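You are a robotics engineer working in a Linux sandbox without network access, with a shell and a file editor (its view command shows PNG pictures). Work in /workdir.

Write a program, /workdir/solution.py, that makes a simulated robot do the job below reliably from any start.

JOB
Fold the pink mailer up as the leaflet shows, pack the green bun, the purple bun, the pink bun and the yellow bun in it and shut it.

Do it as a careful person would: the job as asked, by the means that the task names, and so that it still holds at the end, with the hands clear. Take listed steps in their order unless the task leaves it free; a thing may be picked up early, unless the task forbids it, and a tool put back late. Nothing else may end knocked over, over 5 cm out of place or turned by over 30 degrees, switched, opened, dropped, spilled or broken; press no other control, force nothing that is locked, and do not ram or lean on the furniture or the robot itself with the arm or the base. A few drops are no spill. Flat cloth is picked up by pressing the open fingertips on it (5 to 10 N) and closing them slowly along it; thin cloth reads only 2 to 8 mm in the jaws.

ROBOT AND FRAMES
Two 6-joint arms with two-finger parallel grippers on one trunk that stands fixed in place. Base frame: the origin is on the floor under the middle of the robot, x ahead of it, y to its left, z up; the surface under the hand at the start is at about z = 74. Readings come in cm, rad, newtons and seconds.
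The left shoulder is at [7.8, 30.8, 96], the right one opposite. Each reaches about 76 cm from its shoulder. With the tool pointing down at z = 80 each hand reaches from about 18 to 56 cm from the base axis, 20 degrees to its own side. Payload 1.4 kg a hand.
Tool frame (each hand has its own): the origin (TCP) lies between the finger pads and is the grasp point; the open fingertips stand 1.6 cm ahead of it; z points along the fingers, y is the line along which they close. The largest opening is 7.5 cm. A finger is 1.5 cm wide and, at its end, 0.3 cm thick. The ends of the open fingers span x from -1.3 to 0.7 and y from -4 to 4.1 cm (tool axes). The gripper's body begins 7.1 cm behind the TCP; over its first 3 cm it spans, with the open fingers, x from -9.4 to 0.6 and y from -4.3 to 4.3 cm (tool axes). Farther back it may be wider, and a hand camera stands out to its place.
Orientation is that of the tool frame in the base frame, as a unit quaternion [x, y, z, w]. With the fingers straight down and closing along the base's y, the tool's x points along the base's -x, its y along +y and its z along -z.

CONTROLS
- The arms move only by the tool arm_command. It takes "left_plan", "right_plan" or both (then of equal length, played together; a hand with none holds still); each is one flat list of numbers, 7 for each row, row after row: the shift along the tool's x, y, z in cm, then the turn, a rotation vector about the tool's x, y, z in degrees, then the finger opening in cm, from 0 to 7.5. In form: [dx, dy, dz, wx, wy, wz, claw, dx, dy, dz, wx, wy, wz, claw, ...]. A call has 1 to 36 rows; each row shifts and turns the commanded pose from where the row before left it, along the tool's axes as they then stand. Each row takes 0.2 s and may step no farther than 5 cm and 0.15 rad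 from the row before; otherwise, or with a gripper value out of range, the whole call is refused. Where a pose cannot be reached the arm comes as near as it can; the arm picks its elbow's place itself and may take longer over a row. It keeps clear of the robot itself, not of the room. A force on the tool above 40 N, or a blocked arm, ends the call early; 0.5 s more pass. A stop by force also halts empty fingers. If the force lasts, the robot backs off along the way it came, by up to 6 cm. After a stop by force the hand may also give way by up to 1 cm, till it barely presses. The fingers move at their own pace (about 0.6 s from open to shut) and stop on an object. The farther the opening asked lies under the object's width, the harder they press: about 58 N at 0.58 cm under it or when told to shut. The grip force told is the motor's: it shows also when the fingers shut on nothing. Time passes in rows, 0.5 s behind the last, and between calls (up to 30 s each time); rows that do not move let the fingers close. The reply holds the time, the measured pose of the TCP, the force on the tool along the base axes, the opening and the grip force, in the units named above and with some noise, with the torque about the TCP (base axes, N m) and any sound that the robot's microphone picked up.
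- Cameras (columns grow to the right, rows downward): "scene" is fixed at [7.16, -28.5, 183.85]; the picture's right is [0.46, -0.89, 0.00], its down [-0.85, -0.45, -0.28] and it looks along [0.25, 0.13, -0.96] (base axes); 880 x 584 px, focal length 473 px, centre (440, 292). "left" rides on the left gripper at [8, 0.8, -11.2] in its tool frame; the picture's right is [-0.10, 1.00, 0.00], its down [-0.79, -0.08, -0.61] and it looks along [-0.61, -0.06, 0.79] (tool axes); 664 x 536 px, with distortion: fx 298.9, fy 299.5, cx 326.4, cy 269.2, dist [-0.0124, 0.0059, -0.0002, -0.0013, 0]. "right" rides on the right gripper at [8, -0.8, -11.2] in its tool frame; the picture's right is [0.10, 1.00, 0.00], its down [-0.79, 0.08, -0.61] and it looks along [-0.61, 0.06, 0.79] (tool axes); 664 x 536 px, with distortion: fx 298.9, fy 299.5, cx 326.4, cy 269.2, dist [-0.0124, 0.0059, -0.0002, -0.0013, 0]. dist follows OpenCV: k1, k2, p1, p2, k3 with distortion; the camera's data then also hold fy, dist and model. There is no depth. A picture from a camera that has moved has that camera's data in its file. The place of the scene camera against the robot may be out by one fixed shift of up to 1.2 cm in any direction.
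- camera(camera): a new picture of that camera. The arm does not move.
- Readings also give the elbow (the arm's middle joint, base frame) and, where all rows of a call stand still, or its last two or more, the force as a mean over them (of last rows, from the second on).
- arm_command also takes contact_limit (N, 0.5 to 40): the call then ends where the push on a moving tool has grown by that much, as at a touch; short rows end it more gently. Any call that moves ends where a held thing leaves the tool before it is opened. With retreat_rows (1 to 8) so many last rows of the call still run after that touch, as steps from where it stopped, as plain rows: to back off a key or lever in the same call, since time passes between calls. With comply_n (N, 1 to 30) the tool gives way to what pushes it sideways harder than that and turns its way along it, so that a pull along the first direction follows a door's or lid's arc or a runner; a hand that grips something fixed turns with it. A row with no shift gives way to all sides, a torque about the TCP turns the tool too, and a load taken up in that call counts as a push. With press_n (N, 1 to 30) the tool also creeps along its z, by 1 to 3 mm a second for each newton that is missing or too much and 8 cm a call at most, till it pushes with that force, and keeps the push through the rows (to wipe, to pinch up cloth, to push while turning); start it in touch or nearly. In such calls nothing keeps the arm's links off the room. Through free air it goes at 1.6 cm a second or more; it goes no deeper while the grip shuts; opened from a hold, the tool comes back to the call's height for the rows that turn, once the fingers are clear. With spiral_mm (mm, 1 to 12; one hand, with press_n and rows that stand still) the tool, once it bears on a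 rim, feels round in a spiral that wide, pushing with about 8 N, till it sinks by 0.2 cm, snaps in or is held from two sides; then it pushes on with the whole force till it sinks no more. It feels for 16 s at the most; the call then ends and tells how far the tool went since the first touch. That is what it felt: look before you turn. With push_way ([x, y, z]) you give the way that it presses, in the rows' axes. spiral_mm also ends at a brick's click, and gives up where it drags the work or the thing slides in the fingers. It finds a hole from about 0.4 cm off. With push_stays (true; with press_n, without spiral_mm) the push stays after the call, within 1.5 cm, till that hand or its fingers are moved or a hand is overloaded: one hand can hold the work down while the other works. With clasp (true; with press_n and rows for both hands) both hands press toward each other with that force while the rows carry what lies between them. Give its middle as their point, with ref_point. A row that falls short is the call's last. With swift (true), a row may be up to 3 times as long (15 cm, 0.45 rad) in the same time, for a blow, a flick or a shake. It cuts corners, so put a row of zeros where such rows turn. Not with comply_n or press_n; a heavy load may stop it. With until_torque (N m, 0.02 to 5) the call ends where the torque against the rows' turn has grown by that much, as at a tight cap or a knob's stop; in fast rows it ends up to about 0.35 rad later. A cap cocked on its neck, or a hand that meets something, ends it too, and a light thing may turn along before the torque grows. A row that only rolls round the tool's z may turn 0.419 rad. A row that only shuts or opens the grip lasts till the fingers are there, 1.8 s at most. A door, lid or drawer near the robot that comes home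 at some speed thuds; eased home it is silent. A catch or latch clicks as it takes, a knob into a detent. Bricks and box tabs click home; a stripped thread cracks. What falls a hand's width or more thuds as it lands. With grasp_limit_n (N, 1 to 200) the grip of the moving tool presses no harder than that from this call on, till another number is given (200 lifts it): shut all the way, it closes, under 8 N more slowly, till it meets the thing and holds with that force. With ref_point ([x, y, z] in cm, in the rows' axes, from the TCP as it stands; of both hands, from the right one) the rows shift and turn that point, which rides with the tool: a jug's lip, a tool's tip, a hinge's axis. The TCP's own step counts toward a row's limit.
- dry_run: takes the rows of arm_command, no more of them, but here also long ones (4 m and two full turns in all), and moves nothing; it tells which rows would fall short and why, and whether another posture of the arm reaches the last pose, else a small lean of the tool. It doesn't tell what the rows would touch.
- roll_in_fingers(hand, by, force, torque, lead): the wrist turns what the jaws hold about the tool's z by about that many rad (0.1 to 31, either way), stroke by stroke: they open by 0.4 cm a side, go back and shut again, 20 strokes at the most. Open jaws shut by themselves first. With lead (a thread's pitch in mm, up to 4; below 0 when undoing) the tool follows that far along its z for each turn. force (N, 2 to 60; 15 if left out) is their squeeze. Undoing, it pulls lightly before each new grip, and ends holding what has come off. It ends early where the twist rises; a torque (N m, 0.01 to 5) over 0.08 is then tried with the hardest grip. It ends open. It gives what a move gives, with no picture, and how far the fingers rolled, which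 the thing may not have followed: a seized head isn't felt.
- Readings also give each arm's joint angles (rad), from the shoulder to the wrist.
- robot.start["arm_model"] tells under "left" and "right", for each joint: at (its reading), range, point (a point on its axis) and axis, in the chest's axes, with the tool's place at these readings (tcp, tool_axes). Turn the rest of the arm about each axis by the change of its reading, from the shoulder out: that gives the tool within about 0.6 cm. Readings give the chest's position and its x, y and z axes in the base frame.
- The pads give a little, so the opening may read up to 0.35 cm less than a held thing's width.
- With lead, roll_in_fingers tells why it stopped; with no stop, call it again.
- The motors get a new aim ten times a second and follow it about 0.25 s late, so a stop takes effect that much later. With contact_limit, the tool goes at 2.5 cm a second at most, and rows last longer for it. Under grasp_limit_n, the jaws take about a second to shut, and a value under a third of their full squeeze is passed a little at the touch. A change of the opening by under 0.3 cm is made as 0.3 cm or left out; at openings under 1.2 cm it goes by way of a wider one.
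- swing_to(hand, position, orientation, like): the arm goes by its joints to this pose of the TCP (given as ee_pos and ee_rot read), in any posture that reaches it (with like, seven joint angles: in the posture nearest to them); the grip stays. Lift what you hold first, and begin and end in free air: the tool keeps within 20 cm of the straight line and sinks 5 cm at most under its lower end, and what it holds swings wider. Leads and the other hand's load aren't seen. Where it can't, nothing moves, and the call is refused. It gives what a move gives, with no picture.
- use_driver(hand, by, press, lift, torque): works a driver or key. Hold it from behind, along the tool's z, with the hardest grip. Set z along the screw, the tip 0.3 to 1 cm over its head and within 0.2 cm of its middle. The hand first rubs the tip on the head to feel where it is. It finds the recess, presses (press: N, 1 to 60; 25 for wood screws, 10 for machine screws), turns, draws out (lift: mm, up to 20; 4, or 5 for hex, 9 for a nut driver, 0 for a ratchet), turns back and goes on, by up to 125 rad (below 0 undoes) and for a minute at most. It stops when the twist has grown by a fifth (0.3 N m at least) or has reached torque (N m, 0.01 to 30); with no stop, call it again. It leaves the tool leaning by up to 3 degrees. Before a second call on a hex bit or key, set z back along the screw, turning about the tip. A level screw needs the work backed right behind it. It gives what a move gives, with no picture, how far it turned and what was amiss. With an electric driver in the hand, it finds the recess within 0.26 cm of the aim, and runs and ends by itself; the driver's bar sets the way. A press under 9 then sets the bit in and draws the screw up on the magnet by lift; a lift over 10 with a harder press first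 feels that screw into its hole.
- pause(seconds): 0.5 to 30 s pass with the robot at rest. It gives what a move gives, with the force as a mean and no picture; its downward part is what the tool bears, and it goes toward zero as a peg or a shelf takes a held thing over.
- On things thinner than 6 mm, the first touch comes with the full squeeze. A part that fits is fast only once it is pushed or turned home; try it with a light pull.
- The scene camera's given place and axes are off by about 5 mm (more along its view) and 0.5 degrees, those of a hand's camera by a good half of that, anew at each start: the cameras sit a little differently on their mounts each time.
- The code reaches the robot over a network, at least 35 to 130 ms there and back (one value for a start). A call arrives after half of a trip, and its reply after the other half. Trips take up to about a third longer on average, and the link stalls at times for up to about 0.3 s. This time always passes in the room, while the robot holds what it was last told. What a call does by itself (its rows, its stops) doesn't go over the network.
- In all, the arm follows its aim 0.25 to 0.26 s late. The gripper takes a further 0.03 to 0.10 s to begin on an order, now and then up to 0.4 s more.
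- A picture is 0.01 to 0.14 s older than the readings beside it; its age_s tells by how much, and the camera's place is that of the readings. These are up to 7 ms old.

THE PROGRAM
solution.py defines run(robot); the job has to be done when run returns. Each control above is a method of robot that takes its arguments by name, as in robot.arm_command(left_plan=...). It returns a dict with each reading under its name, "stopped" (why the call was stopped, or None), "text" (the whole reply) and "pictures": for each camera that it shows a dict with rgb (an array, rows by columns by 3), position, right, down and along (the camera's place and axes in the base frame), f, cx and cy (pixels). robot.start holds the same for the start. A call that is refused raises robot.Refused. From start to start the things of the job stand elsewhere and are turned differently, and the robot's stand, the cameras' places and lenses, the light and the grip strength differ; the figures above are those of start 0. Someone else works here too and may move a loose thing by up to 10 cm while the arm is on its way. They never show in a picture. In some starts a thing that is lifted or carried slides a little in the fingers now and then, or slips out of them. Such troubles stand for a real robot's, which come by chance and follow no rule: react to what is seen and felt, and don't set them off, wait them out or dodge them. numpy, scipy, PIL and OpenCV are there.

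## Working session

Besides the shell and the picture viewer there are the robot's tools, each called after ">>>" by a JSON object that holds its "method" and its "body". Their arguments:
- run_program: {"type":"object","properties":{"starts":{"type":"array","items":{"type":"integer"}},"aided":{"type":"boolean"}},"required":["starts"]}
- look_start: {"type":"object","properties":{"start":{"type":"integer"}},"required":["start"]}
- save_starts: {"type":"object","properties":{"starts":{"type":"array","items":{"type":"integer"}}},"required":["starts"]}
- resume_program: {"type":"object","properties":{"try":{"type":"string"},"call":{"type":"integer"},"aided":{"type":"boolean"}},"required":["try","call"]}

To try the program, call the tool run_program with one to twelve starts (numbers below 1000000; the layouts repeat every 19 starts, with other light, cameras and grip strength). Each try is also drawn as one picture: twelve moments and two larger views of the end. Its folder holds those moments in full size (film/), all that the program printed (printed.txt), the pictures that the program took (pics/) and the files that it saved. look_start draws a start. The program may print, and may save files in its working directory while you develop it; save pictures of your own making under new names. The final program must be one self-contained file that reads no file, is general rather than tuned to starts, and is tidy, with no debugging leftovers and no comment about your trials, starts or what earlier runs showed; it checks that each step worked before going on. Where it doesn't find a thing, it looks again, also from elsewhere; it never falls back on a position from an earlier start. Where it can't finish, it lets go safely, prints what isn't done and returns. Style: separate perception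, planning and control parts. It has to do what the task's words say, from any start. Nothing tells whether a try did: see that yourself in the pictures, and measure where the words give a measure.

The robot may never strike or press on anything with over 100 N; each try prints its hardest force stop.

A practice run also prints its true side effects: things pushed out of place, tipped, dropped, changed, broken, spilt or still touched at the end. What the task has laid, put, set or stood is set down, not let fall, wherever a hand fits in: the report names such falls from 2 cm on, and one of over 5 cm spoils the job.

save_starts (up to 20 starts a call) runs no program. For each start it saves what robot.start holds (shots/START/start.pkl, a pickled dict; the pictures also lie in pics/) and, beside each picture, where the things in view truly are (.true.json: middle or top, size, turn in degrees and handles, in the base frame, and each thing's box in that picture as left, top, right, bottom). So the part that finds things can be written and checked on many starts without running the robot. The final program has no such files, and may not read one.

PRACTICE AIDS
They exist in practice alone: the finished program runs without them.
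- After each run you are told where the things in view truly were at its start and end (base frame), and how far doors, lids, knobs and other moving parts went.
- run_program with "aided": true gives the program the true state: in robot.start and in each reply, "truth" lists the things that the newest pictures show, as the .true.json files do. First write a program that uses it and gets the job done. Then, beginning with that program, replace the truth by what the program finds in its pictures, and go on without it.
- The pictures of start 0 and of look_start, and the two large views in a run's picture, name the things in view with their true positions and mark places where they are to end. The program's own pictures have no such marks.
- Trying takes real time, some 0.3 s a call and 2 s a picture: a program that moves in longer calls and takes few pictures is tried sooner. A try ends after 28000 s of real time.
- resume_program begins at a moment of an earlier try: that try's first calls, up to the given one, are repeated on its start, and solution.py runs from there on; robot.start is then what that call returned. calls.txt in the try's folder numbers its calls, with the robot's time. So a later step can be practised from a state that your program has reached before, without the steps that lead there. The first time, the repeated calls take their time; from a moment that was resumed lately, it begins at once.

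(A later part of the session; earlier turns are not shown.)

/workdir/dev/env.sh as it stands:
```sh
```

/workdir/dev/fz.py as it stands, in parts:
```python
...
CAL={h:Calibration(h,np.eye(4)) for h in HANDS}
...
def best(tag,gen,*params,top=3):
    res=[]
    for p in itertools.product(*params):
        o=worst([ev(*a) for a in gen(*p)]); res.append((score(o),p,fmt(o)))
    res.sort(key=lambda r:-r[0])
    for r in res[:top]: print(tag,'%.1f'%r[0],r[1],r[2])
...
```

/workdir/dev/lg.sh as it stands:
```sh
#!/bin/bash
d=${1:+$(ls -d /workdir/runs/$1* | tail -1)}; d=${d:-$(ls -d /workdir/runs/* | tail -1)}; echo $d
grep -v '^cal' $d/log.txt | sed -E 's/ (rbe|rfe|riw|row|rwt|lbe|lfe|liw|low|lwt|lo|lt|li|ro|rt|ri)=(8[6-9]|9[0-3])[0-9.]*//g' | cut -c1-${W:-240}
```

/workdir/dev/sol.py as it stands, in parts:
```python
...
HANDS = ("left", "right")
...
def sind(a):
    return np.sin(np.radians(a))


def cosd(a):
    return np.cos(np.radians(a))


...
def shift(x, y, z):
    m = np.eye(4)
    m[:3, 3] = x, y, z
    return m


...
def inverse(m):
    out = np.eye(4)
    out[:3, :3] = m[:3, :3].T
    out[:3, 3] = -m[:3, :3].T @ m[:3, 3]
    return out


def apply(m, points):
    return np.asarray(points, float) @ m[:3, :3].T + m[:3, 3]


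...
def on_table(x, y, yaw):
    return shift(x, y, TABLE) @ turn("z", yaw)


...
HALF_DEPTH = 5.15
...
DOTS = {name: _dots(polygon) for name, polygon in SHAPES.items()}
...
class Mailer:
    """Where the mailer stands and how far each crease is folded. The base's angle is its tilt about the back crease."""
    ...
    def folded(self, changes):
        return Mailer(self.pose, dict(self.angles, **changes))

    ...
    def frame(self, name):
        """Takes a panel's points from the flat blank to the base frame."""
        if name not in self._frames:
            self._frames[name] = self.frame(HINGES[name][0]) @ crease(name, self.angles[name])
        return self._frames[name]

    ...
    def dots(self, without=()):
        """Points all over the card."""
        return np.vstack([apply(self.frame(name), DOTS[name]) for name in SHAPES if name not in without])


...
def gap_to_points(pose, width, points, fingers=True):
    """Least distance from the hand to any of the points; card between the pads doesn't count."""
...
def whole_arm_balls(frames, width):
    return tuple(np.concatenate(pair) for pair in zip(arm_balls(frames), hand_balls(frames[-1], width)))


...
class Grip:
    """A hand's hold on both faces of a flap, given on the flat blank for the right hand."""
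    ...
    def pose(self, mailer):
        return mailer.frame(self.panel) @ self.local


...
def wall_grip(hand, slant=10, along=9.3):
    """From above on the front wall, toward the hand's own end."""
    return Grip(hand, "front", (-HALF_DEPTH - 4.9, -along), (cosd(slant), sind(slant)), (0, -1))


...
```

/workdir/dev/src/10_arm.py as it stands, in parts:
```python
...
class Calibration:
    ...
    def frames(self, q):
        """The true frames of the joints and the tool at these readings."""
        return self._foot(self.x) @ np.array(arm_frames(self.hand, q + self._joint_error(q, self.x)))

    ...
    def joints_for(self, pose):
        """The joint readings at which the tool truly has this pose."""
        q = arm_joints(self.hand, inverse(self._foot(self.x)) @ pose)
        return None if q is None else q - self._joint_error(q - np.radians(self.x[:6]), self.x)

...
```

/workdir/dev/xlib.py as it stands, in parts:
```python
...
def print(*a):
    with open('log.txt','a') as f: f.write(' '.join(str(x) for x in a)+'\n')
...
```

```bash
W=220 /workdir/dev/lg.sh
```

```text
/workdir/runs/061_start10
t528 #306 see ls 34.16 0.30 6.2 moved [-0.08 -0.05 -0.22] share 0.60/191 f=88 b=90 rw=87 | (35.5 0.2 6) bw=89.5 fw=89.2 rlw=85.9
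t529 #307 led w 0.24 r p -5.2 -7.4 5.0 e 0.06 0.28 -0.01 r 0.6 0.1 0.0 F 1 1 4 | (35.5 0.1 7 tilt1) bw=89.5 fw=89.2 rlw=85.9
best pose right 0 1.50
t534 #312 see lrs 34.04 0.25 6.5 moved [-0.13 -0.03  0.33] share 0.63/486 f=89 b=89 rw=86 | (35.5 0.1 7) bw=89.5 fw=89.2 l=-1.0 rlw=85.9
t537 #314 see r 33.94 0.49 6.7 moved [-0.07  0.25  0.22] share 0.60/92 f=88 b=88 rw=85 | (35.5 0.1 7) fw=89.2 l=-1.0 rlw=85.9
t540 #316 pinch 0.24 r p -5.5 -5.4 5.1 e -0.20 0.08 0.00 r -0.4 -0.0 0.3 F -0 -1 1 | (35.2 0.1 7 tilt1) bw=89.5 fw=89.2 l=-0.9 rlw=85.9
t541 #317 led w 0.24 r p -5.5 -5.4 5.1 e -0.18 0.08 0.01 r -0.4 0.1 0.3 F 1 0 3 | (35.2 0.1 7 tilt1) bw=89.5 fw=89.2 l=-0.9 rlw=85.9
stand [33.94  0.49  6.73] [33.94  0.49  6.73] 1.50
t542 #318 led w 0.24 r p -5.5 -5.4 5.1 e -0.19 0.07 -0.09 r -0.3 0.1 0.2 F 1 1 2 | (35.2 0.1 7 tilt1) bw=89.5 fw=89.2 l=-0.9 rlw=85.9
t543 #319 led w 0.24 r p -5.5 -5.5 5.0 e -0.22 0.02 0.23 r -0.4 0.1 0.3 F -0 -0 11 | (35.2 0.1 7 tilt1) bw=89.5 fw=89.2 l=-0.9 rlw=85.9
t544 #321 see l 33.95 0.30 6.7 moved [-0.01 -0.19 -0.03] share 0.57/108 f=97 b=92 rw=85 | (35.2 0.1 7 tilt1) bw=89.5 fw=89.2 l=-0.9 rlw=85.9
t547 #324 push -2 extra [-0.13  0.24  0.05] yield [0.01 0.   0.  ] l p 6.3 16.4 12.9 e 0.05 -0.25 0.13 r -0.2 0.5 0.4 F 2 -0 -1 | (35.2 0.1 7 tilt1) fw=89.2
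t549 #326 push 15 extra [-0.21  0.26  0.25] yield [ 0. -0. -0.] l p 4.9 16.8 12.9 e 0.31 -0.19 0.20 r -0.2 -0.3 0.2 F 4 1 -1 | (35.2 0.1 7 tilt2) fw=90.4 llw=6.4
t550 #328 push 32 extra [-0.25  0.47  0.66] yield [-0.01  0.01 -0.  ] l p 3.6 16.5 12.8 e 0.80 -0.04 0.24 r -0.3 -1.6 0.4 F 2 1 0 | (35.2 0.1 7 tilt3) fw=90.8 llw=18.0
t551 #330 push 49 extra [-0.21  0.41  0.45] yield [-0.01  0.01 -0.  ] l p 1.7 15.5 12.8 e 0.60 0.09 0.20 r 0.1 -0.9 0.6 F 3 2 -0 | (35.2 0.1 7 tilt3) fw=90.8 llw=51.7
t552 #332 push 67 extra [-0.16  0.22  0.19] yield [-0.01 -0.   -0.  ] l p 0.7 14.4 12.8 e 0.27 0.08 0.15 r 0.5 -0.2 0.4 F 2 2 -1 | (35.2 0.1 7 tilt3) fw=90.8 llw=74.5
t553 #334 push 84 extra [-0.13  0.11  0.06] yield [0.03 0.   0.  ] l p 0.4 13.2 12.8 e 0.14 0.05 0.13 r 0.2 0.6 0.2 F 1 1 -1 | (35.2 0.1 7 tilt2) fw=90.1 llw=94.0
t554 #336 push 101 extra [-0.01  0.08  0.13] yield [0.03 0.   0.  ] l p 0.4 12.0 12.7 e 0.08 0.14 0.01 r 0.2 0.8 0.2 F 1 2 0 | (35.2 0.1 7 tilt1) fw=89.6 llw=110.1
t556 #338 push 118 extra [ 0.02 -0.1   0.19] yield [0.03 0.   0.  ] l p 0.5 10.6 12.7 e -0.14 0.12 -0.02 r 0.1 1.0 0.1 F -1 2 -0 | (35.2 0.1 7 tilt1) fw=89.0 llw=125.6
t557 #340 push 136 extra [-0.12 -0.1   0.2 ] yield [0.03 0.   0.  ] l p 1.4 9.6 12.9 e -0.18 0.06 0.13 r 0.1 0.9 -0.4 F 0 1 0 | (35.2 0.1 7) fw=88.8 llw=140.7
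t558 #342 push 153 extra [ 0.05 -0.09  0.28] yield [ 0.13 -0.04  0.  ] l p 2.1 8.9 12.6 e -0.16 -0.00 -0.05 r 0.2 1.5 -0.3 F -1 2 1 | (35.3 0.1 6) fw=88.2 llw=151.7 l=-1.7
t559 #344 push 153 extra [ 0.17 -0.1   0.36] yield [ 0.13 -0.04  0.  ] l p 2.1 8.9 12.6 e -0.24 0.02 -0.16 r 0.1 1.4 -0.3 F -1 1 -1 | (35.3 0.1 6) fw=88.2 llw=151.7 l=-1.7
t568 #347 see l 33.87 0.35 6.4 moved [-0.07  0.06 -0.32] share 0.63/214 f=89 b=88 lw=90 rw=86 | (35.3 0.1 6 tilt1) bw=89.2 fw=88.6 llw=89.3 rlw=85.8
== checkpoint wing call 347 t 568.60 (35.3 0.1 6 tilt1) bw=89.2 fw=88.6 llw=89.3 rlw=85.8
t569 #348 led w 0.24 r p -5.4 -5.4 5.1 e -0.05 0.10 0.01 r 0.0 -0.6 0.2 F 2 1 3 | (35.3 0.1 7 tilt1) bw=89.2 fw=88.7 llw=89.3 rlw=85.8
stand [ 36 -18 -17] [ 35. -22. -14.] 1.50
t573 #349 led w 0.24 r p -5.3 -5.7 5.3 e -0.02 -0.25 0.12 r -0.8 -0.0 0.1 F -0 -0 -1 | (36.3 -22.7 -14 tilt1) bw=89.2 fw=88.7 l=-1.4 rlw=85.8
t574 #350 led w 0.24 r p -5.4 -5.6 5.0 e -0.12 -0.09 0.28 r -0.2 -0.1 0.2 F -0 -2 4 | (36.3 -22.4 -14 tilt1) bw=89.3 fw=88.7 l=-1.4 rlw=85.8
t578 #352 see l 34.75 -22.70 -14.0 moved [-0.08 -0.74  0.03] share 0.76/57 f=88 b=91 lw=90 rw=85 | (36.3 -22.4 -14 tilt1) bw=89.3 fw=88.7 llw=89.3 rlw=85.8
t582 #355 pinch 0.20 l p 5.7 9.2 20.5 e 0.15 -0.05 0.07 r -0.6 0.2 0.5 F -2 1 0 | (36.3 -22.4 -14 tilt1) bw=89.3 fw=88.7 llw=89.3 l=-2.4
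  !! call 356 ['the right forearm leant on something, up to 8 N']
t586 #356 led w 0.20 l p 1.5 8.9 16.6 e 0.16 -0.34 0.08 r -0.8 0.4 -0.8 F -2 4 2 | (36.7 -22.8 -14) fw=87.3 llw=89.2 l=3.6 tf=85.9
t595 #358 led w 0.20 l p 2.8 8.9 19.1 e 0.38 -0.27 -0.00 r -0.5 -1.0 -0.2 F 0 1 1 | (36.7 -22.8 -14) bw=88.9 fw=87.7 llw=89.2 tf=49.1
best pose left 0 1.50
t601 #361 led w 0.24 r p -5.3 -5.7 5.2 e -0.02 -0.20 0.13 r -0.8 0.1 -0.7 F 0 1 -1 | (36.0 -23.2 -14) bw=89.0 fw=88.2 rlw=85.8 tf=49.6
stand [32 10 14] [33. 14.  2.] 1.50
  !! call 362 ['right hand out of reach, approached as far as the arm can: row 16 (row 16: the arm would meet the other arm; short by 1.0 cm and 0.0 rad)', 'the right forearm leant on something, up to 13 N']
t606 #362 led w 0.24 r p -6.0 -18.5 5.1 e 0.00 0.00 0.29 r 0.0 0.0 0.0 F -0 -4 2 | (34.9 -0.1 -4) bw=89.1 fw=88.7 rlw=85.8 tf=49.4
  !! call 363 ['right hand out of reach, approached as far as the arm can: row 1 (row 1: the arm would meet the other arm; short by 2.6 cm and 0.017 rad)', 'the right forearm leant on something, up to 12 N']
t606 #363 led w 0.24 r p -6.0 -18.5 5.1 e 0.00 0.00 0.29 r 0.0 0.0 0.0 F -0 -4 1 | (34.9 -0.1 -4) bw=89.2 fw=88.7 rlw=85.8 tf=49.4
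  !! call 364 ['right hand out of reach, approached as far as the arm can: row 1 (row 1: the arm would meet the other arm; short by 2.4 cm and 0.017 rad)', 'the right forearm leant on something, up to 13 N']
t607 #364 led w 0.24 r p -5.9 -18.4 5.1 e 0.00 0.00 0.29 r 0.0 0.0 0.0 F -1 -4 2 | (34.9 0.0 -4) bw=89.2 fw=88.7 rlw=85.8 tf=49.4
  !! call 365 ['right hand out of reach, approached as far as the arm can: row 3 (row 3: the arm would meet the other arm; short by 1.6 cm and 0.0 rad)', 'the right forearm leant on something, up to 13 N']
best pose right 14 -0.29
  !! call 366 ['right hand out of reach, approached as far as the arm can: row 1 (row 1: the arm would meet the other arm; short by 0.9 cm and 0.017 rad)', 'the right forearm leant on something, up to 12 N']
t610 #369 see lrs 33.15 0.25 -4.5 moved [ -0.33 -13.74  -6.53] share 0.57/336 f=91 b=88 t=55 lw=90 rw=85 | (34.9 0.0 -4) bw=89.2 fw=89.0 rlw=85.8 tf=49.3
== checkpoint ready call 369 t 610.50 (34.9 0.0 -4) bw=89.2 fw=89.0 rlw=85.8 tf=49.3
no way left -3.11 {'table': np.float64(17.57071041173866), 'stand': np.float64(6.238566179288349), 'hand': np.float64(2.3402217256556956), 'arm': 16.75802523292545, 'other arm': -5.03134986323437} {'table': np.float64(17
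Traceback (most recent call last):
  File "solution.py", line 2059, in run
    try: f(robot)
         ~^^^^^^^
  File "solution.py", line 2109, in run
    job.go(h,shift(0,0,1.5)@first[0],6.5); job.observe([*HANDS]); m=job.mailer; rig.settle(h)
    ~~~~~~^^^^^^^^^^^^^^^^^^^^^^^^^^^^^^^
  File "solution.py", line 1596, in go
    raise Setback("no free way for the %s hand" % hand)
solmod.Setback: no free way for the left hand
```

```bash
cd /workdir/runs/061_start10; ls film pics | tr '\n' ' '; sed -n 350,366p calls.txt | cut -c1-200; grep -l "" printed.txt; head -c 600 printed.txt
```

```text
film: 00_528s.png 01_529s.png 02_529s.png 03_534s.png 04_534s.png 05_565s.png 06_565s.png 07_596s.png 08_596s.png 09_611s.png 10_611s.png 11_611s.png  pics: 368_left.json 368_left.png 369_left.json 369_left.png 370_scene.json 370_scene.png 374_left.json 374_left.png 375_right.json 375_right.png 376_scene.json 376_scene.png 378_right.json 378_right.png 385_left.json 385_left.png 388_left.json 388_left.png 390_left.json 390_left.png 392_left.json 392_left.png 394_left.json 394_left.png 396_left.json 396_left.png 398_left.json 398_left.png 400_left.json 400_left.png 402_left.json 402_left.png 404_left.json 404_left.png 406_left.json 406_left.png 408_left.json 408_left.png 412_left.json 412_left.png 417_left.json 417_left.png 433_left.json 433_left.png 434_right.json 434_right.png 435_scene.json 435_scene.png 350 574.2 s arm_command
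351 578.3 s arm_command
352 578.4 s camera
353 580.0 s arm_command
354 580.8 s arm_command
355 582.4 s arm_command
356 586.8 s arm_command
357 593.4 s pause
358 595.9 s arm_command
359 597.7 s arm_command
360 601.0 s arm_command
361 601.8 s arm_command
362 606.0 s arm_command
363 606.8 s arm_command
364 607.6 s arm_command
365 609.0 s arm_command
366 610.5 s arm_command
```

View /workdir/runs/061_start10/film.png

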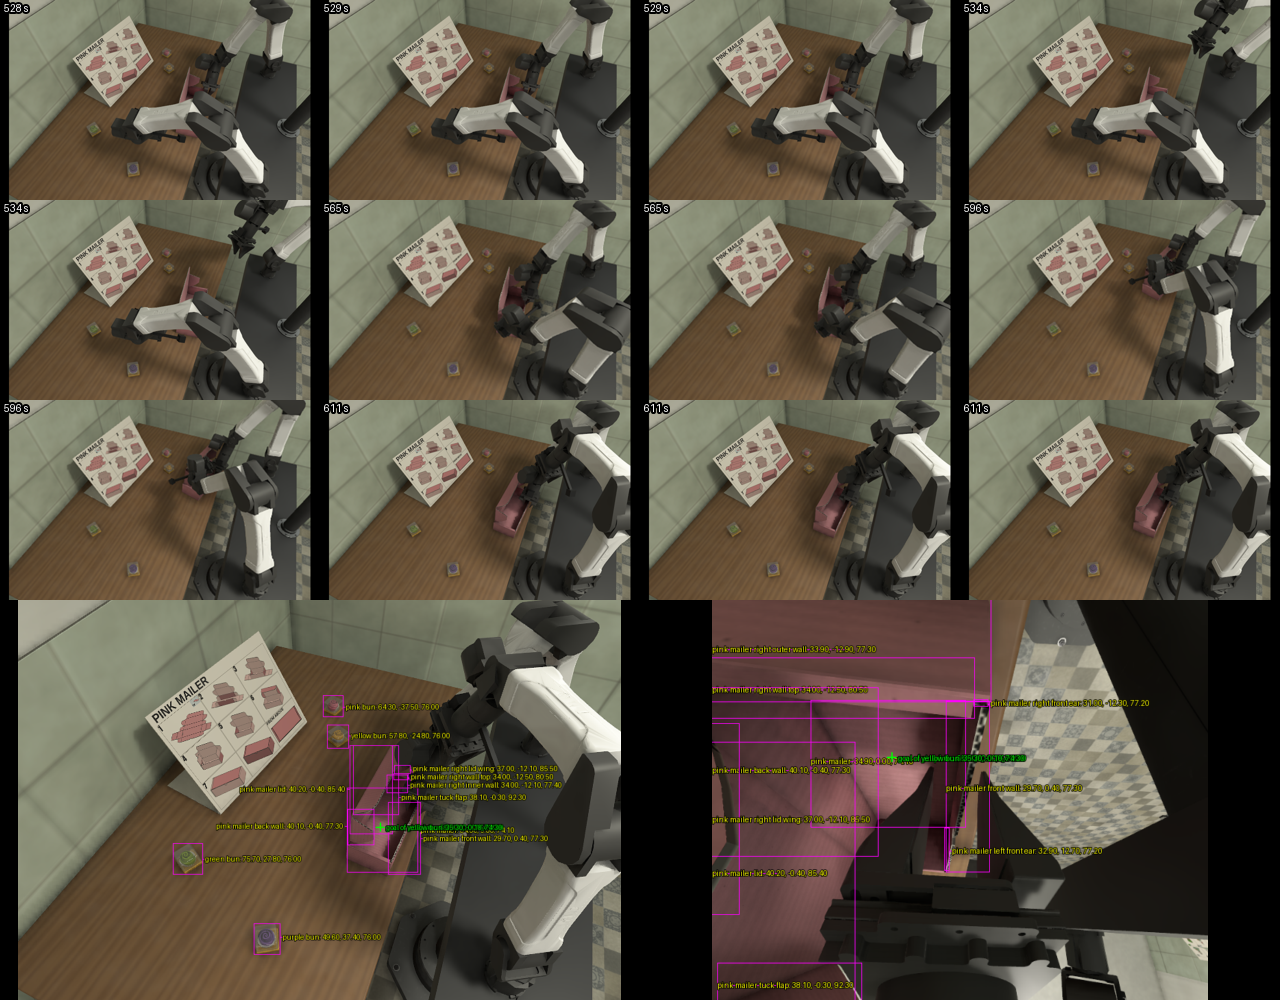

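View /workdir/runs/061_start10/film/07_596s.png

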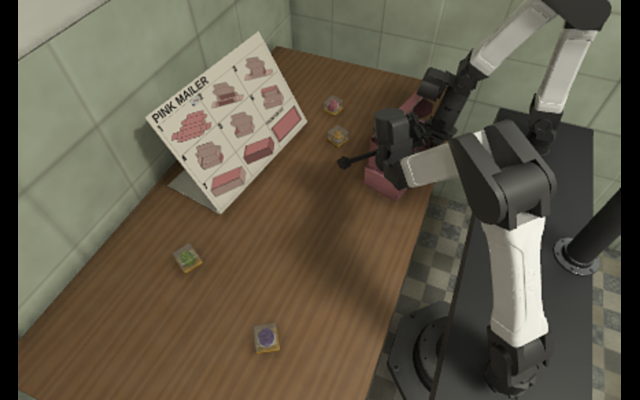

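```bash
cd /workdir/dev; . ./env.sh; cat > /tmp/f7.py <<'E'
from fz import *
TRAY={'front':89,'back':89,'right wing':88,'left wing':88}
for s in HANDS: TRAY.update({s+' front ear':90,s+' back ear':90,s+' outer':90,s+' top':90,s+' inner':90})
def detail(x,y,yaw,Y,sl,ts,cam):
    m=Mailer(on_table(x,y,yaw),TRAY); g=wall_grip('right',sl,Y); t=Grip('left', "tuck", (25.4, -9.2), (-cosd(ts), sind(ts)), (0, cam))
    qr=CAL['right'].joints_for(g.pose(m)); R=whole_arm_balls(CAL['right'].frames(qr),0)
    for a in (0,30,60,90):
        s=m.folded({'tuck':a}); ql=CAL['left'].joints_for(t.pose(s)); L=whole_arm_balls(CAL['left'].frames(ql),0)
        D=np.linalg.norm(R[0][:,None]-L[0],axis=2)-R[1][:,None]-L[1]; i,j=np.unravel_index(D.argmin(),D.shape)
        d=s.dots(); E=np.linalg.norm(R[0][:15,None]-d,axis=2)-R[1][:15,None]; k,l=np.unravel_index(E.argmin(),E.shape)
        print(a,'arms %.1f'%D.min(),i,j,'card %.1f'%E.min(),k,apply(inverse(m.pose),d[l]),np.degrees(qr),np.degrees(ql))
detail(34.75,-22.7,-14,5.5,25,68,-1)
detail(38,-22,-12,7.63,45,60,-1)
E
python3 /tmp/f7.py; sed -n 1,50p src/10_arm.py
```

```text
0 arms 10.1 14 16 card -0.4 14 [ 5.53 -6.75 22.05] [  0.94   3.82 148.92  19.45  66.16 -73.63] [ 38.6   45.64  68.54  20.41  32.25 -38.74]
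30 arms 8.7 22 16 card -2.2 14 [ 2.7  -6.74 21.34] [  0.94   3.82 148.92  19.45  66.16 -73.63] [ 42.45  31.64 100.58 -13.64  43.22 -52.53]
60 arms 7.3 22 16 card -0.4 13 [ 0.6  -7.46 19.31] [  0.94   3.82 148.92  19.45  66.16 -73.63] [ 46.09  31.92 120.12 -47.87  52.05 -69.7 ]
90 arms 6.4 22 18 card 2.2 13 [-0.21 -7.45 16.51] [  0.94   3.82 148.92  19.45  66.16 -73.63] [ 47.72  46.83 124.67 -81.05  55.71 -89.33]
0 arms 13.8 22 16 card 2.4 14 [  5.49 -11.25  19.65] [-16.26  16.13 140.3   26.83  45.08 -96.02] [ 37.5   54.24  47.09  42.54  38.24 -45.94]
30 arms 12.7 22 16 card 1.8 14 [  3.69 -11.25  19.56] [-16.26  16.13 140.3   26.83  45.08 -96.02] [ 41.86  32.88  93.    -1.6   50.92 -55.88]
60 arms 11.7 22 16 card 1.7 14 [  2.35 -11.25  18.26] [-16.26  16.13 140.3   26.83  45.08 -96.02] [ 46.07  31.2  117.13 -41.3   61.49 -70.83]
90 arms 10.9 20 22 card 2.4 14 [  2.19 -11.25  16.46] [-16.26  16.13 140.3   26.83  45.08 -96.02] [ 47.97  47.3  123.02 -79.77  65.96 -89.36]
# ======================================================================== model of the arm

JOINT_LOW = np.array([-2.583, -1.536, 0.55, -1.536, 0.035, -2.059])
JOINT_HIGH = np.array([3.019, 2.059, 3.054, 1.536, 3.107, 2.059])
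WRIST_TO_TCP = (4.4, 0.0, 16.63)
TIP = 1.6


def arm_foot(hand):
    return shift(6, 30 * SIDE[hand], 96)


def arm_frames(hand, q):
    """Frames of the six joints and of the tool."""
    s = SIDE[hand]
    frames = [arm_foot(hand) @ spin(2, -s * q[0])]
    for offset, axis, angle in (((2, 0, 0), 1, q[1]), ((0, 0, 26.4), 1, q[2]), ((-6, 0, 24.5), 1, q[3]),
                                ((0, 0, 7.4), 0, s * (np.pi / 2 - q[4])), ((0, 0, 0), 2, -s * q[5])):
        frames.append(frames[-1] @ shift(*offset) @ spin(axis, angle))
    return frames + [frames[-1] @ shift(*WRIST_TO_TCP)]


def arm_joints(hand, pose):
    """Joint angles for a tool pose, or None if it is too far."""
    s = SIDE[hand]
    wrist = pose[:3, 3] - pose[:3, :3] @ WRIST_TO_TCP - arm_foot(hand)[:3, 3]
    heading = np.arctan2(wrist[1], wrist[0])
    local = spin(2, -heading)[:3, :3] @ pose[:3, :3]
    pitch = np.arctan2(local[0, 2], local[2, 2]) % (2 * np.pi)
    swing = -np.arcsin(np.clip(local[1, 2], -1, 1))
    rest = (spin(1, pitch) @ spin(0, swing))[:3, :3].T @ local
    out = np.hypot(wrist[0], wrist[1]) - 2 - 7.4 * np.sin(pitch)
    up = wrist[2] - 7.4 * np.cos(pitch)
    upper, fore, crank = 26.4, np.hypot(6, 24.5), np.arctan2(6, 24.5)
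    cosine = (out * out + up * up - upper ** 2 - fore ** 2) / (2 * upper * fore)
    if abs(cosine) > 1:
        return None
    bend = np.arccos(cosine)
    lift = np.arctan2(out, up) - np.arctan2(fore * np.sin(bend), upper + fore * np.cos(bend))
    return np.array([-s * heading, lift, bend + crank, pitch - lift - bend - crank,
                     np.pi / 2 - s * swing, -s * np.arctan2(rest[1, 0], rest[0, 0])])


def wrist_load(hand, q):
    """Torque (N m) of the hand's weight on the two tilting joints of the wrist."""
    f = arm_frames(hand, q)
    centre = apply(f[5], (0, 0, 6))
    return np.array([np.cross(centre - f[i][:3, 3], (0, 0, -0.11)) @ axis
                     for i, axis in ((3, f[3][:3, 1]), (4, -SIDE[hand] * f[4][:3, 0]))])
```

```bash
cd /workdir/dev; . ./env.sh; cat > /tmp/f8.py <<'E'
from fz import *
TRAY={'front':89,'back':89,'right wing':88,'left wing':88}
for s in HANDS: TRAY.update({s+' front ear':90,s+' back ear':90,s+' outer':90,s+' top':90,s+' inner':90})
m=Mailer(on_table(35,0,0),dict(TRAY,lid=3))
def wg(Y,sl,high=4.9): return Grip('right', "front", (-HALF_DEPTH - high, -Y), (cosd(sl), sind(sl)), (0, -1))
for sl in (25,30,35,40,45,50,55,60):
    print(sl,[ '%.1f'%min(gap_to_points(wg(Y,sl).pose(m)@shift(0,0,-b),2.2,apply(m.frame('right wing'),DOTS['right wing'])) for b in (0,2,4.5)) for Y in (2,3,4,5,6,7,8,9)])
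def gen2(x,y,yaw,Y,sl,ts,cam):
    m=Mailer(on_table(x,y,yaw),TRAY); g=wg(Y,sl); t=Grip('left', "tuck", (25.4, -9.2), (-cosd(ts), sind(ts)), (0, cam)); o=[]
    for a in (0,85):
        s=m.folded({'tuck':a,'lid':a/20}); o+=[('left',s,t.pose(s),0.0,(g.pose(s),0.0))]
    o+=[('right',m.folded({'tuck':a}),g.pose(m),0.0) for a in (10,35,60)]+[('left',m,t.pose(m)@shift(0,0,-4),3.0,(g.pose(s),0.0))]
    return o
for Y,sl in ((7,20),(6,28),(5,35),(4,42),(3,50)):
  for ts,cam in ((50,-1),(62,-1),(75,-1),(60,1)):
      best('tuck',gen2,(34,38),(-26,-20,-12,-4),(-30,-20,-10,0,10),(Y,),(sl,),(ts,),(cam,),top=2)
E
time python3 /tmp/f8.py
```

```text
25 ['3.0', '3.0', '2.6', '1.9', '1.1', '0.7', '0.6', '0.7']
30 ['3.0', '2.5', '1.8', '1.0', '0.7', '0.7', '0.6', '0.7']
35 ['2.3', '1.7', '1.0', '0.7', '0.7', '0.7', '0.6', '0.7']
40 ['1.4', '0.7', '0.7', '0.7', '0.7', '0.7', '0.6', '0.7']
45 ['0.7', '0.7', '0.7', '0.7', '0.7', '0.6', '0.6', '0.6']
50 ['0.7', '0.7', '0.7', '0.7', '0.6', '0.6', '0.6', '0.7']
55 ['0.7', '0.7', '0.7', '0.7', '0.7', '0.7', '0.7', '0.7']
60 ['0.7', '0.7', '0.7', '0.6', '0.6', '0.7', '0.6', '0.6']
tuck -0.8 (34, -12, -20, 7, 20, 50, -1) stand 1.6 hand 1.0 arm 0.5 j4 -0.8
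tuck -0.9 (38, -4, -20, 7, 20, 50, -1) hand 1.0 arm 1.3 j4 -0.9
tuck -0.5 (38, -12, -20, 7, 20, 62, -1) hand 0.9 arm 0.1 j3 -0.5
tuck -0.5 (34, -12, -20, 7, 20, 62, -1) hand 0.9 arm 0.5 j4 -0.5
tuck 0.1 (38, -12, -20, 7, 20, 75, -1) hand 0.6 arm 0.1 j4 0.6
tuck -0.1 (34, -12, -20, 7, 20, 75, -1) hand 0.6 arm 0.5 j4 -0.1
tuck 0.5 (34, -12, -20, 7, 20, 60, 1) hand 0.3 arm 0.5 j4 0.6
tuck 0.2 (34, -4, -20, 7, 20, 60, 1) hand 0.3 arm 1.9 j4 0.2
tuck -0.8 (34, -12, -20, 6, 28, 50, -1) stand 1.6 hand 1.0 arm 0.8 j4 -0.8
tuck -0.9 (38, -12, -10, 6, 28, 50, -1) stand 1.9 hand 1.0 arm -0.9 j4 -0.6
tuck -0.5 (38, -12, -20, 6, 28, 62, -1) hand 0.9 arm 0.3 j3 -0.5
tuck -0.5 (34, -12, -20, 6, 28, 62, -1) hand 0.9 arm 0.8 j4 -0.5
tuck 0.3 (38, -12, -20, 6, 28, 75, -1) hand 0.6 arm 0.3 j4 0.6
tuck -0.1 (34, -12, -20, 6, 28, 75, -1) hand 0.6 arm 0.8 j4 -0.1
tuck 0.6 (34, -12, -20, 6, 28, 60, 1) hand 0.3 arm 0.8 j4 0.6
tuck 0.3 (38, -12, -20, 6, 28, 60, 1) hand 0.3 arm 0.3 j4 1.0
tuck -0.6 (34, -26, 10, 5, 35, 50, -1) stand 0.1 hand 1.0 arm -0.6 j6 -0.5
tuck -0.8 (34, -12, -20, 5, 35, 50, -1) stand 1.6 hand 1.0 arm 0.8 j4 -0.8
tuck -0.5 (38, -12, -20, 5, 35, 62, -1) hand 0.9 arm 0.4 j3 -0.5
tuck -0.5 (34, -12, -20, 5, 35, 62, -1) hand 0.9 arm 0.8 j4 -0.5
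tuck 0.4 (38, -12, -20, 5, 35, 75, -1) hand 0.6 arm 0.4 j4 0.6
tuck -0.1 (34, -12, -20, 5, 35, 75, -1) hand 0.6 arm 0.8 j4 -0.1
tuck 0.6 (34, -12, -20, 5, 35, 60, 1) hand 0.3 arm 0.8 j4 0.6
tuck 0.4 (38, -12, -20, 5, 35, 60, 1) hand 0.3 arm 0.4 j4 1.0
tuck -0.6 (38, -26, 10, 4, 42, 50, -1) stand 0.1 hand 1.0 arm 0.2 j6 -0.6
tuck -0.8 (34, -12, -20, 4, 42, 50, -1) stand 1.6 hand 1.0 arm 0.7 j4 -0.8
tuck -0.5 (38, -12, -20, 4, 42, 62, -1) hand 0.9 arm 0.3 j3 -0.5
tuck -0.5 (34, -12, -20, 4, 42, 62, -1) hand 0.9 arm 0.7 j4 -0.5
tuck 0.3 (38, -12, -20, 4, 42, 75, -1) hand 0.6 arm 0.3 j4 0.6
tuck -0.1 (34, -12, -20, 4, 42, 75, -1) hand 0.6 arm 0.7 j4 -0.1
tuck 0.6 (34, -12, -20, 4, 42, 60, 1) hand 0.3 arm 0.7 j4 0.6
tuck 0.3 (38, -12, -20, 4, 42, 60, 1) hand 0.3 arm 0.3 j4 1.0
tuck -0.1 (38, -26, 0, 3, 50, 50, -1) stand 0.4 hand 1.0 arm -0.1 j6 0.0
tuck -0.1 (34, -20, 10, 3, 50, 50, -1) stand 0.1 hand 1.0 arm -0.1 j6 0.0
tuck -0.1 (38, -26, 0, 3, 50, 62, -1) stand 2.2 hand 0.9 arm -0.1 j6 0.0
tuck -0.1 (34, -20, 10, 3, 50, 62, -1) stand -0.0 hand 0.9 arm -0.1 j4 -0.1
tuck 0.0 (38, -12, -20, 3, 50, 75, -1) hand 0.6 arm 0.0 j4 0.6
tuck -0.1 (38, -26, 0, 3, 50, 75, -1) hand 0.6 arm -0.1 j6 0.0
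tuck 0.5 (34, -12, -20, 3, 50, 60, 1) hand 0.3 arm 0.5 j4 0.6
tuck 0.2 (34, -4, -20, 3, 50, 60, 1) hand 0.3 arm 1.6 j4 0.2
real	0m5.772s
user	0m5.914s
sys	0m0.060s
```

```bash
cd /workdir/dev; . ./env.sh; cat > /tmp/f8.py <<'E'
from fz import *
TRAY={'front':89,'back':89,'right wing':88,'left wing':88}
for s in HANDS: TRAY.update({s+' front ear':90,s+' back ear':90,s+' outer':90,s+' top':90,s+' inner':90})
def wg(Y,sl,high=4.9): return Grip('right', "front", (-HALF_DEPTH - high, -Y), (cosd(sl), sind(sl)), (0, -1))
def gen2(x,y,yaw,Y,sl,ts,cam):
    m=Mailer(on_table(x,y,yaw),TRAY); g=wg(Y,sl); t=Grip('left', "tuck", (25.4, -9.2), (-cosd(ts), sind(ts)), (0, cam)); o=[]
    for a in (0,85):
        s=m.folded({'tuck':a,'lid':a/20}); o+=[('left',s,t.pose(s),0.0,(g.pose(s),0.0))]
    o+=[('right',m.folded({'tuck':a}),g.pose(m),0.0) for a in (10,35,60)]+[('left',m,t.pose(m)@shift(0,0,-4),3.0,(g.pose(s),0.0))]
    return o
import fz
def sc(o): return min(v+(1.2 if k=='hand' else 0) for k,v in o.items() if k!='jn')
fz.score=sc
for Y,sl in ((6,25),(8,10)):
  for ts,cam in ((0,-1),(15,-1),(30,-1),(45,-1),(80,-1),(35,1),(45,1),(55,1),(65,1),(75,1)):
      best('tuck',gen2,(34,38,42,46),(-16,-10,-4,2,8),(-35,-27,-20,-10,0,10),(Y,),(sl,),(ts,),(cam,),top=2)
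E
time python3 /tmp/f8.py
```

```text
tuck -3.2 (34, 2, 0, 6, 25, 0, -1) stand 0.2 hand 1.2 arm 0.3 other arm -3.2 j4 -1.1
tuck -3.2 (34, 8, 10, 6, 25, 0, -1) stand 0.1 hand 1.2 arm -0.2 other arm -3.2 j4 -1.6
tuck -1.8 (38, -4, 0, 6, 25, 15, -1) stand 0.3 hand 1.2 arm -0.8 other arm -1.8 j4 -0.7
tuck -1.8 (34, -10, 0, 6, 25, 15, -1) stand 0.1 hand 1.2 arm -1.3 other arm -1.8 j4 0.1
tuck -0.6 (38, -10, -10, 6, 25, 30, -1) stand 0.2 hand 1.2 arm -0.5 other arm 0.3 j4 -0.6
tuck -1.0 (46, 2, 0, 6, 25, 30, -1) stand 2.8 hand 1.2 arm -0.7 other arm 0.3 j4 -1.0
tuck -0.7 (34, -16, -20, 6, 25, 45, -1) stand 1.1 hand 1.1 arm -0.1 other arm 2.8 j3 -0.7
tuck -0.8 (38, -10, -10, 6, 25, 45, -1) stand 0.9 hand 1.1 arm -0.5 other arm 2.8 j4 -0.8
tuck -0.0 (42, -4, -10, 6, 25, 80, -1) hand 0.6 arm -0.0 j4 0.2
tuck -0.0 (34, -10, -20, 6, 25, 80, -1) hand 0.6 arm 1.1 j4 -0.0
tuck -0.1 (34, -16, -20, 6, 25, 35, 1) hand 1.0 arm -0.1 j4 0.0
tuck -0.3 (38, -4, -20, 6, 25, 35, 1) hand 1.0 arm 1.6 j4 -0.3
tuck 0.2 (38, -10, -20, 6, 25, 45, 1) hand 0.7 arm 0.7 j4 0.2
tuck -0.0 (42, -4, -10, 6, 25, 45, 1) hand 0.7 arm -0.0 j4 0.0
tuck 0.6 (38, -10, -20, 6, 25, 55, 1) hand 0.4 arm 0.7 j4 0.6
tuck 0.3 (42, 2, -10, 6, 25, 55, 1) hand 0.4 arm 0.7 j4 0.3
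tuck 0.7 (34, -10, -20, 6, 25, 65, 1) hand 0.3 arm 1.1 j4 0.7
tuck 0.7 (38, -10, -20, 6, 25, 65, 1) hand 0.3 arm 0.7 j4 0.7
tuck 1.0 (34, -10, -20, 6, 25, 75, 1) hand -0.2 arm 1.1 j4 1.2
tuck 0.4 (38, -4, -10, 6, 25, 75, 1) hand -0.2 arm 0.4 j4 0.8
tuck -2.7 (34, 2, 10, 8, 10, 0, -1) stand 0.1 hand 1.7 arm -1.5 other arm -2.7 j4 -0.1
tuck -2.7 (34, -4, -10, 8, 10, 0, -1) stand 0.2 hand 1.7 arm -0.1 other arm -2.7 j4 -1.5
tuck -1.5 (34, -4, -10, 8, 10, 15, -1) stand 0.3 hand 1.6 arm -0.1 other arm -1.5 j4 -1.4
tuck -1.5 (34, -4, 0, 8, 10, 15, -1) stand 0.1 hand 1.6 arm -1.2 other arm -1.5 j4 -1.0
tuck -1.0 (34, -10, -20, 8, 10, 30, -1) stand 0.2 hand 1.3 arm 0.3 other arm 0.6 j4 -1.0
tuck -1.0 (34, -10, -10, 8, 10, 30, -1) stand 0.2 hand 1.3 arm -1.0 other arm 0.6 j4 -1.0
tuck -0.9 (34, -16, -20, 8, 10, 45, -1) stand 1.1 hand 1.1 arm -0.9 j3 -0.7
tuck -0.9 (42, -4, -10, 8, 10, 45, -1) hand 1.1 arm -0.9 j4 -0.9
tuck -0.0 (34, -10, -20, 8, 10, 80, -1) hand 0.6 arm 0.3 j4 -0.0
tuck -0.5 (38, -4, -10, 8, 10, 80, -1) hand 0.6 arm -0.5 j4 -0.5
tuck -0.3 (38, -4, -20, 8, 10, 35, 1) hand 1.0 arm 0.7 j4 -0.3
tuck -0.5 (34, -4, -27, 8, 10, 35, 1) stand 1.6 hand 1.0 arm 1.9 j4 -0.5
tuck -0.1 (38, -4, -20, 8, 10, 45, 1) hand 0.7 arm 0.7 j4 -0.1
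tuck -0.2 (38, -10, -20, 8, 10, 45, 1) hand 0.7 arm -0.2 j4 0.2
tuck 0.2 (34, -10, -20, 8, 10, 55, 1) hand 0.4 arm 0.3 j4 0.2
tuck -0.1 (34, -4, -20, 8, 10, 55, 1) hand 0.4 arm 1.2 j4 -0.1
tuck 0.5 (34, -4, -20, 8, 10, 65, 1) hand 0.3 arm 1.2 j4 0.5
tuck 0.3 (34, -10, -20, 8, 10, 65, 1) hand 0.3 arm 0.3 j4 0.7
tuck 0.3 (34, -10, -20, 8, 10, 75, 1) hand -0.2 arm 0.3 j4 1.2
tuck 0.1 (34, 2, -10, 8, 10, 75, 1) hand -0.2 arm 0.7 j4 0.1
real	0m14.944s
user	0m15.017s
sys	0m0.092s
```

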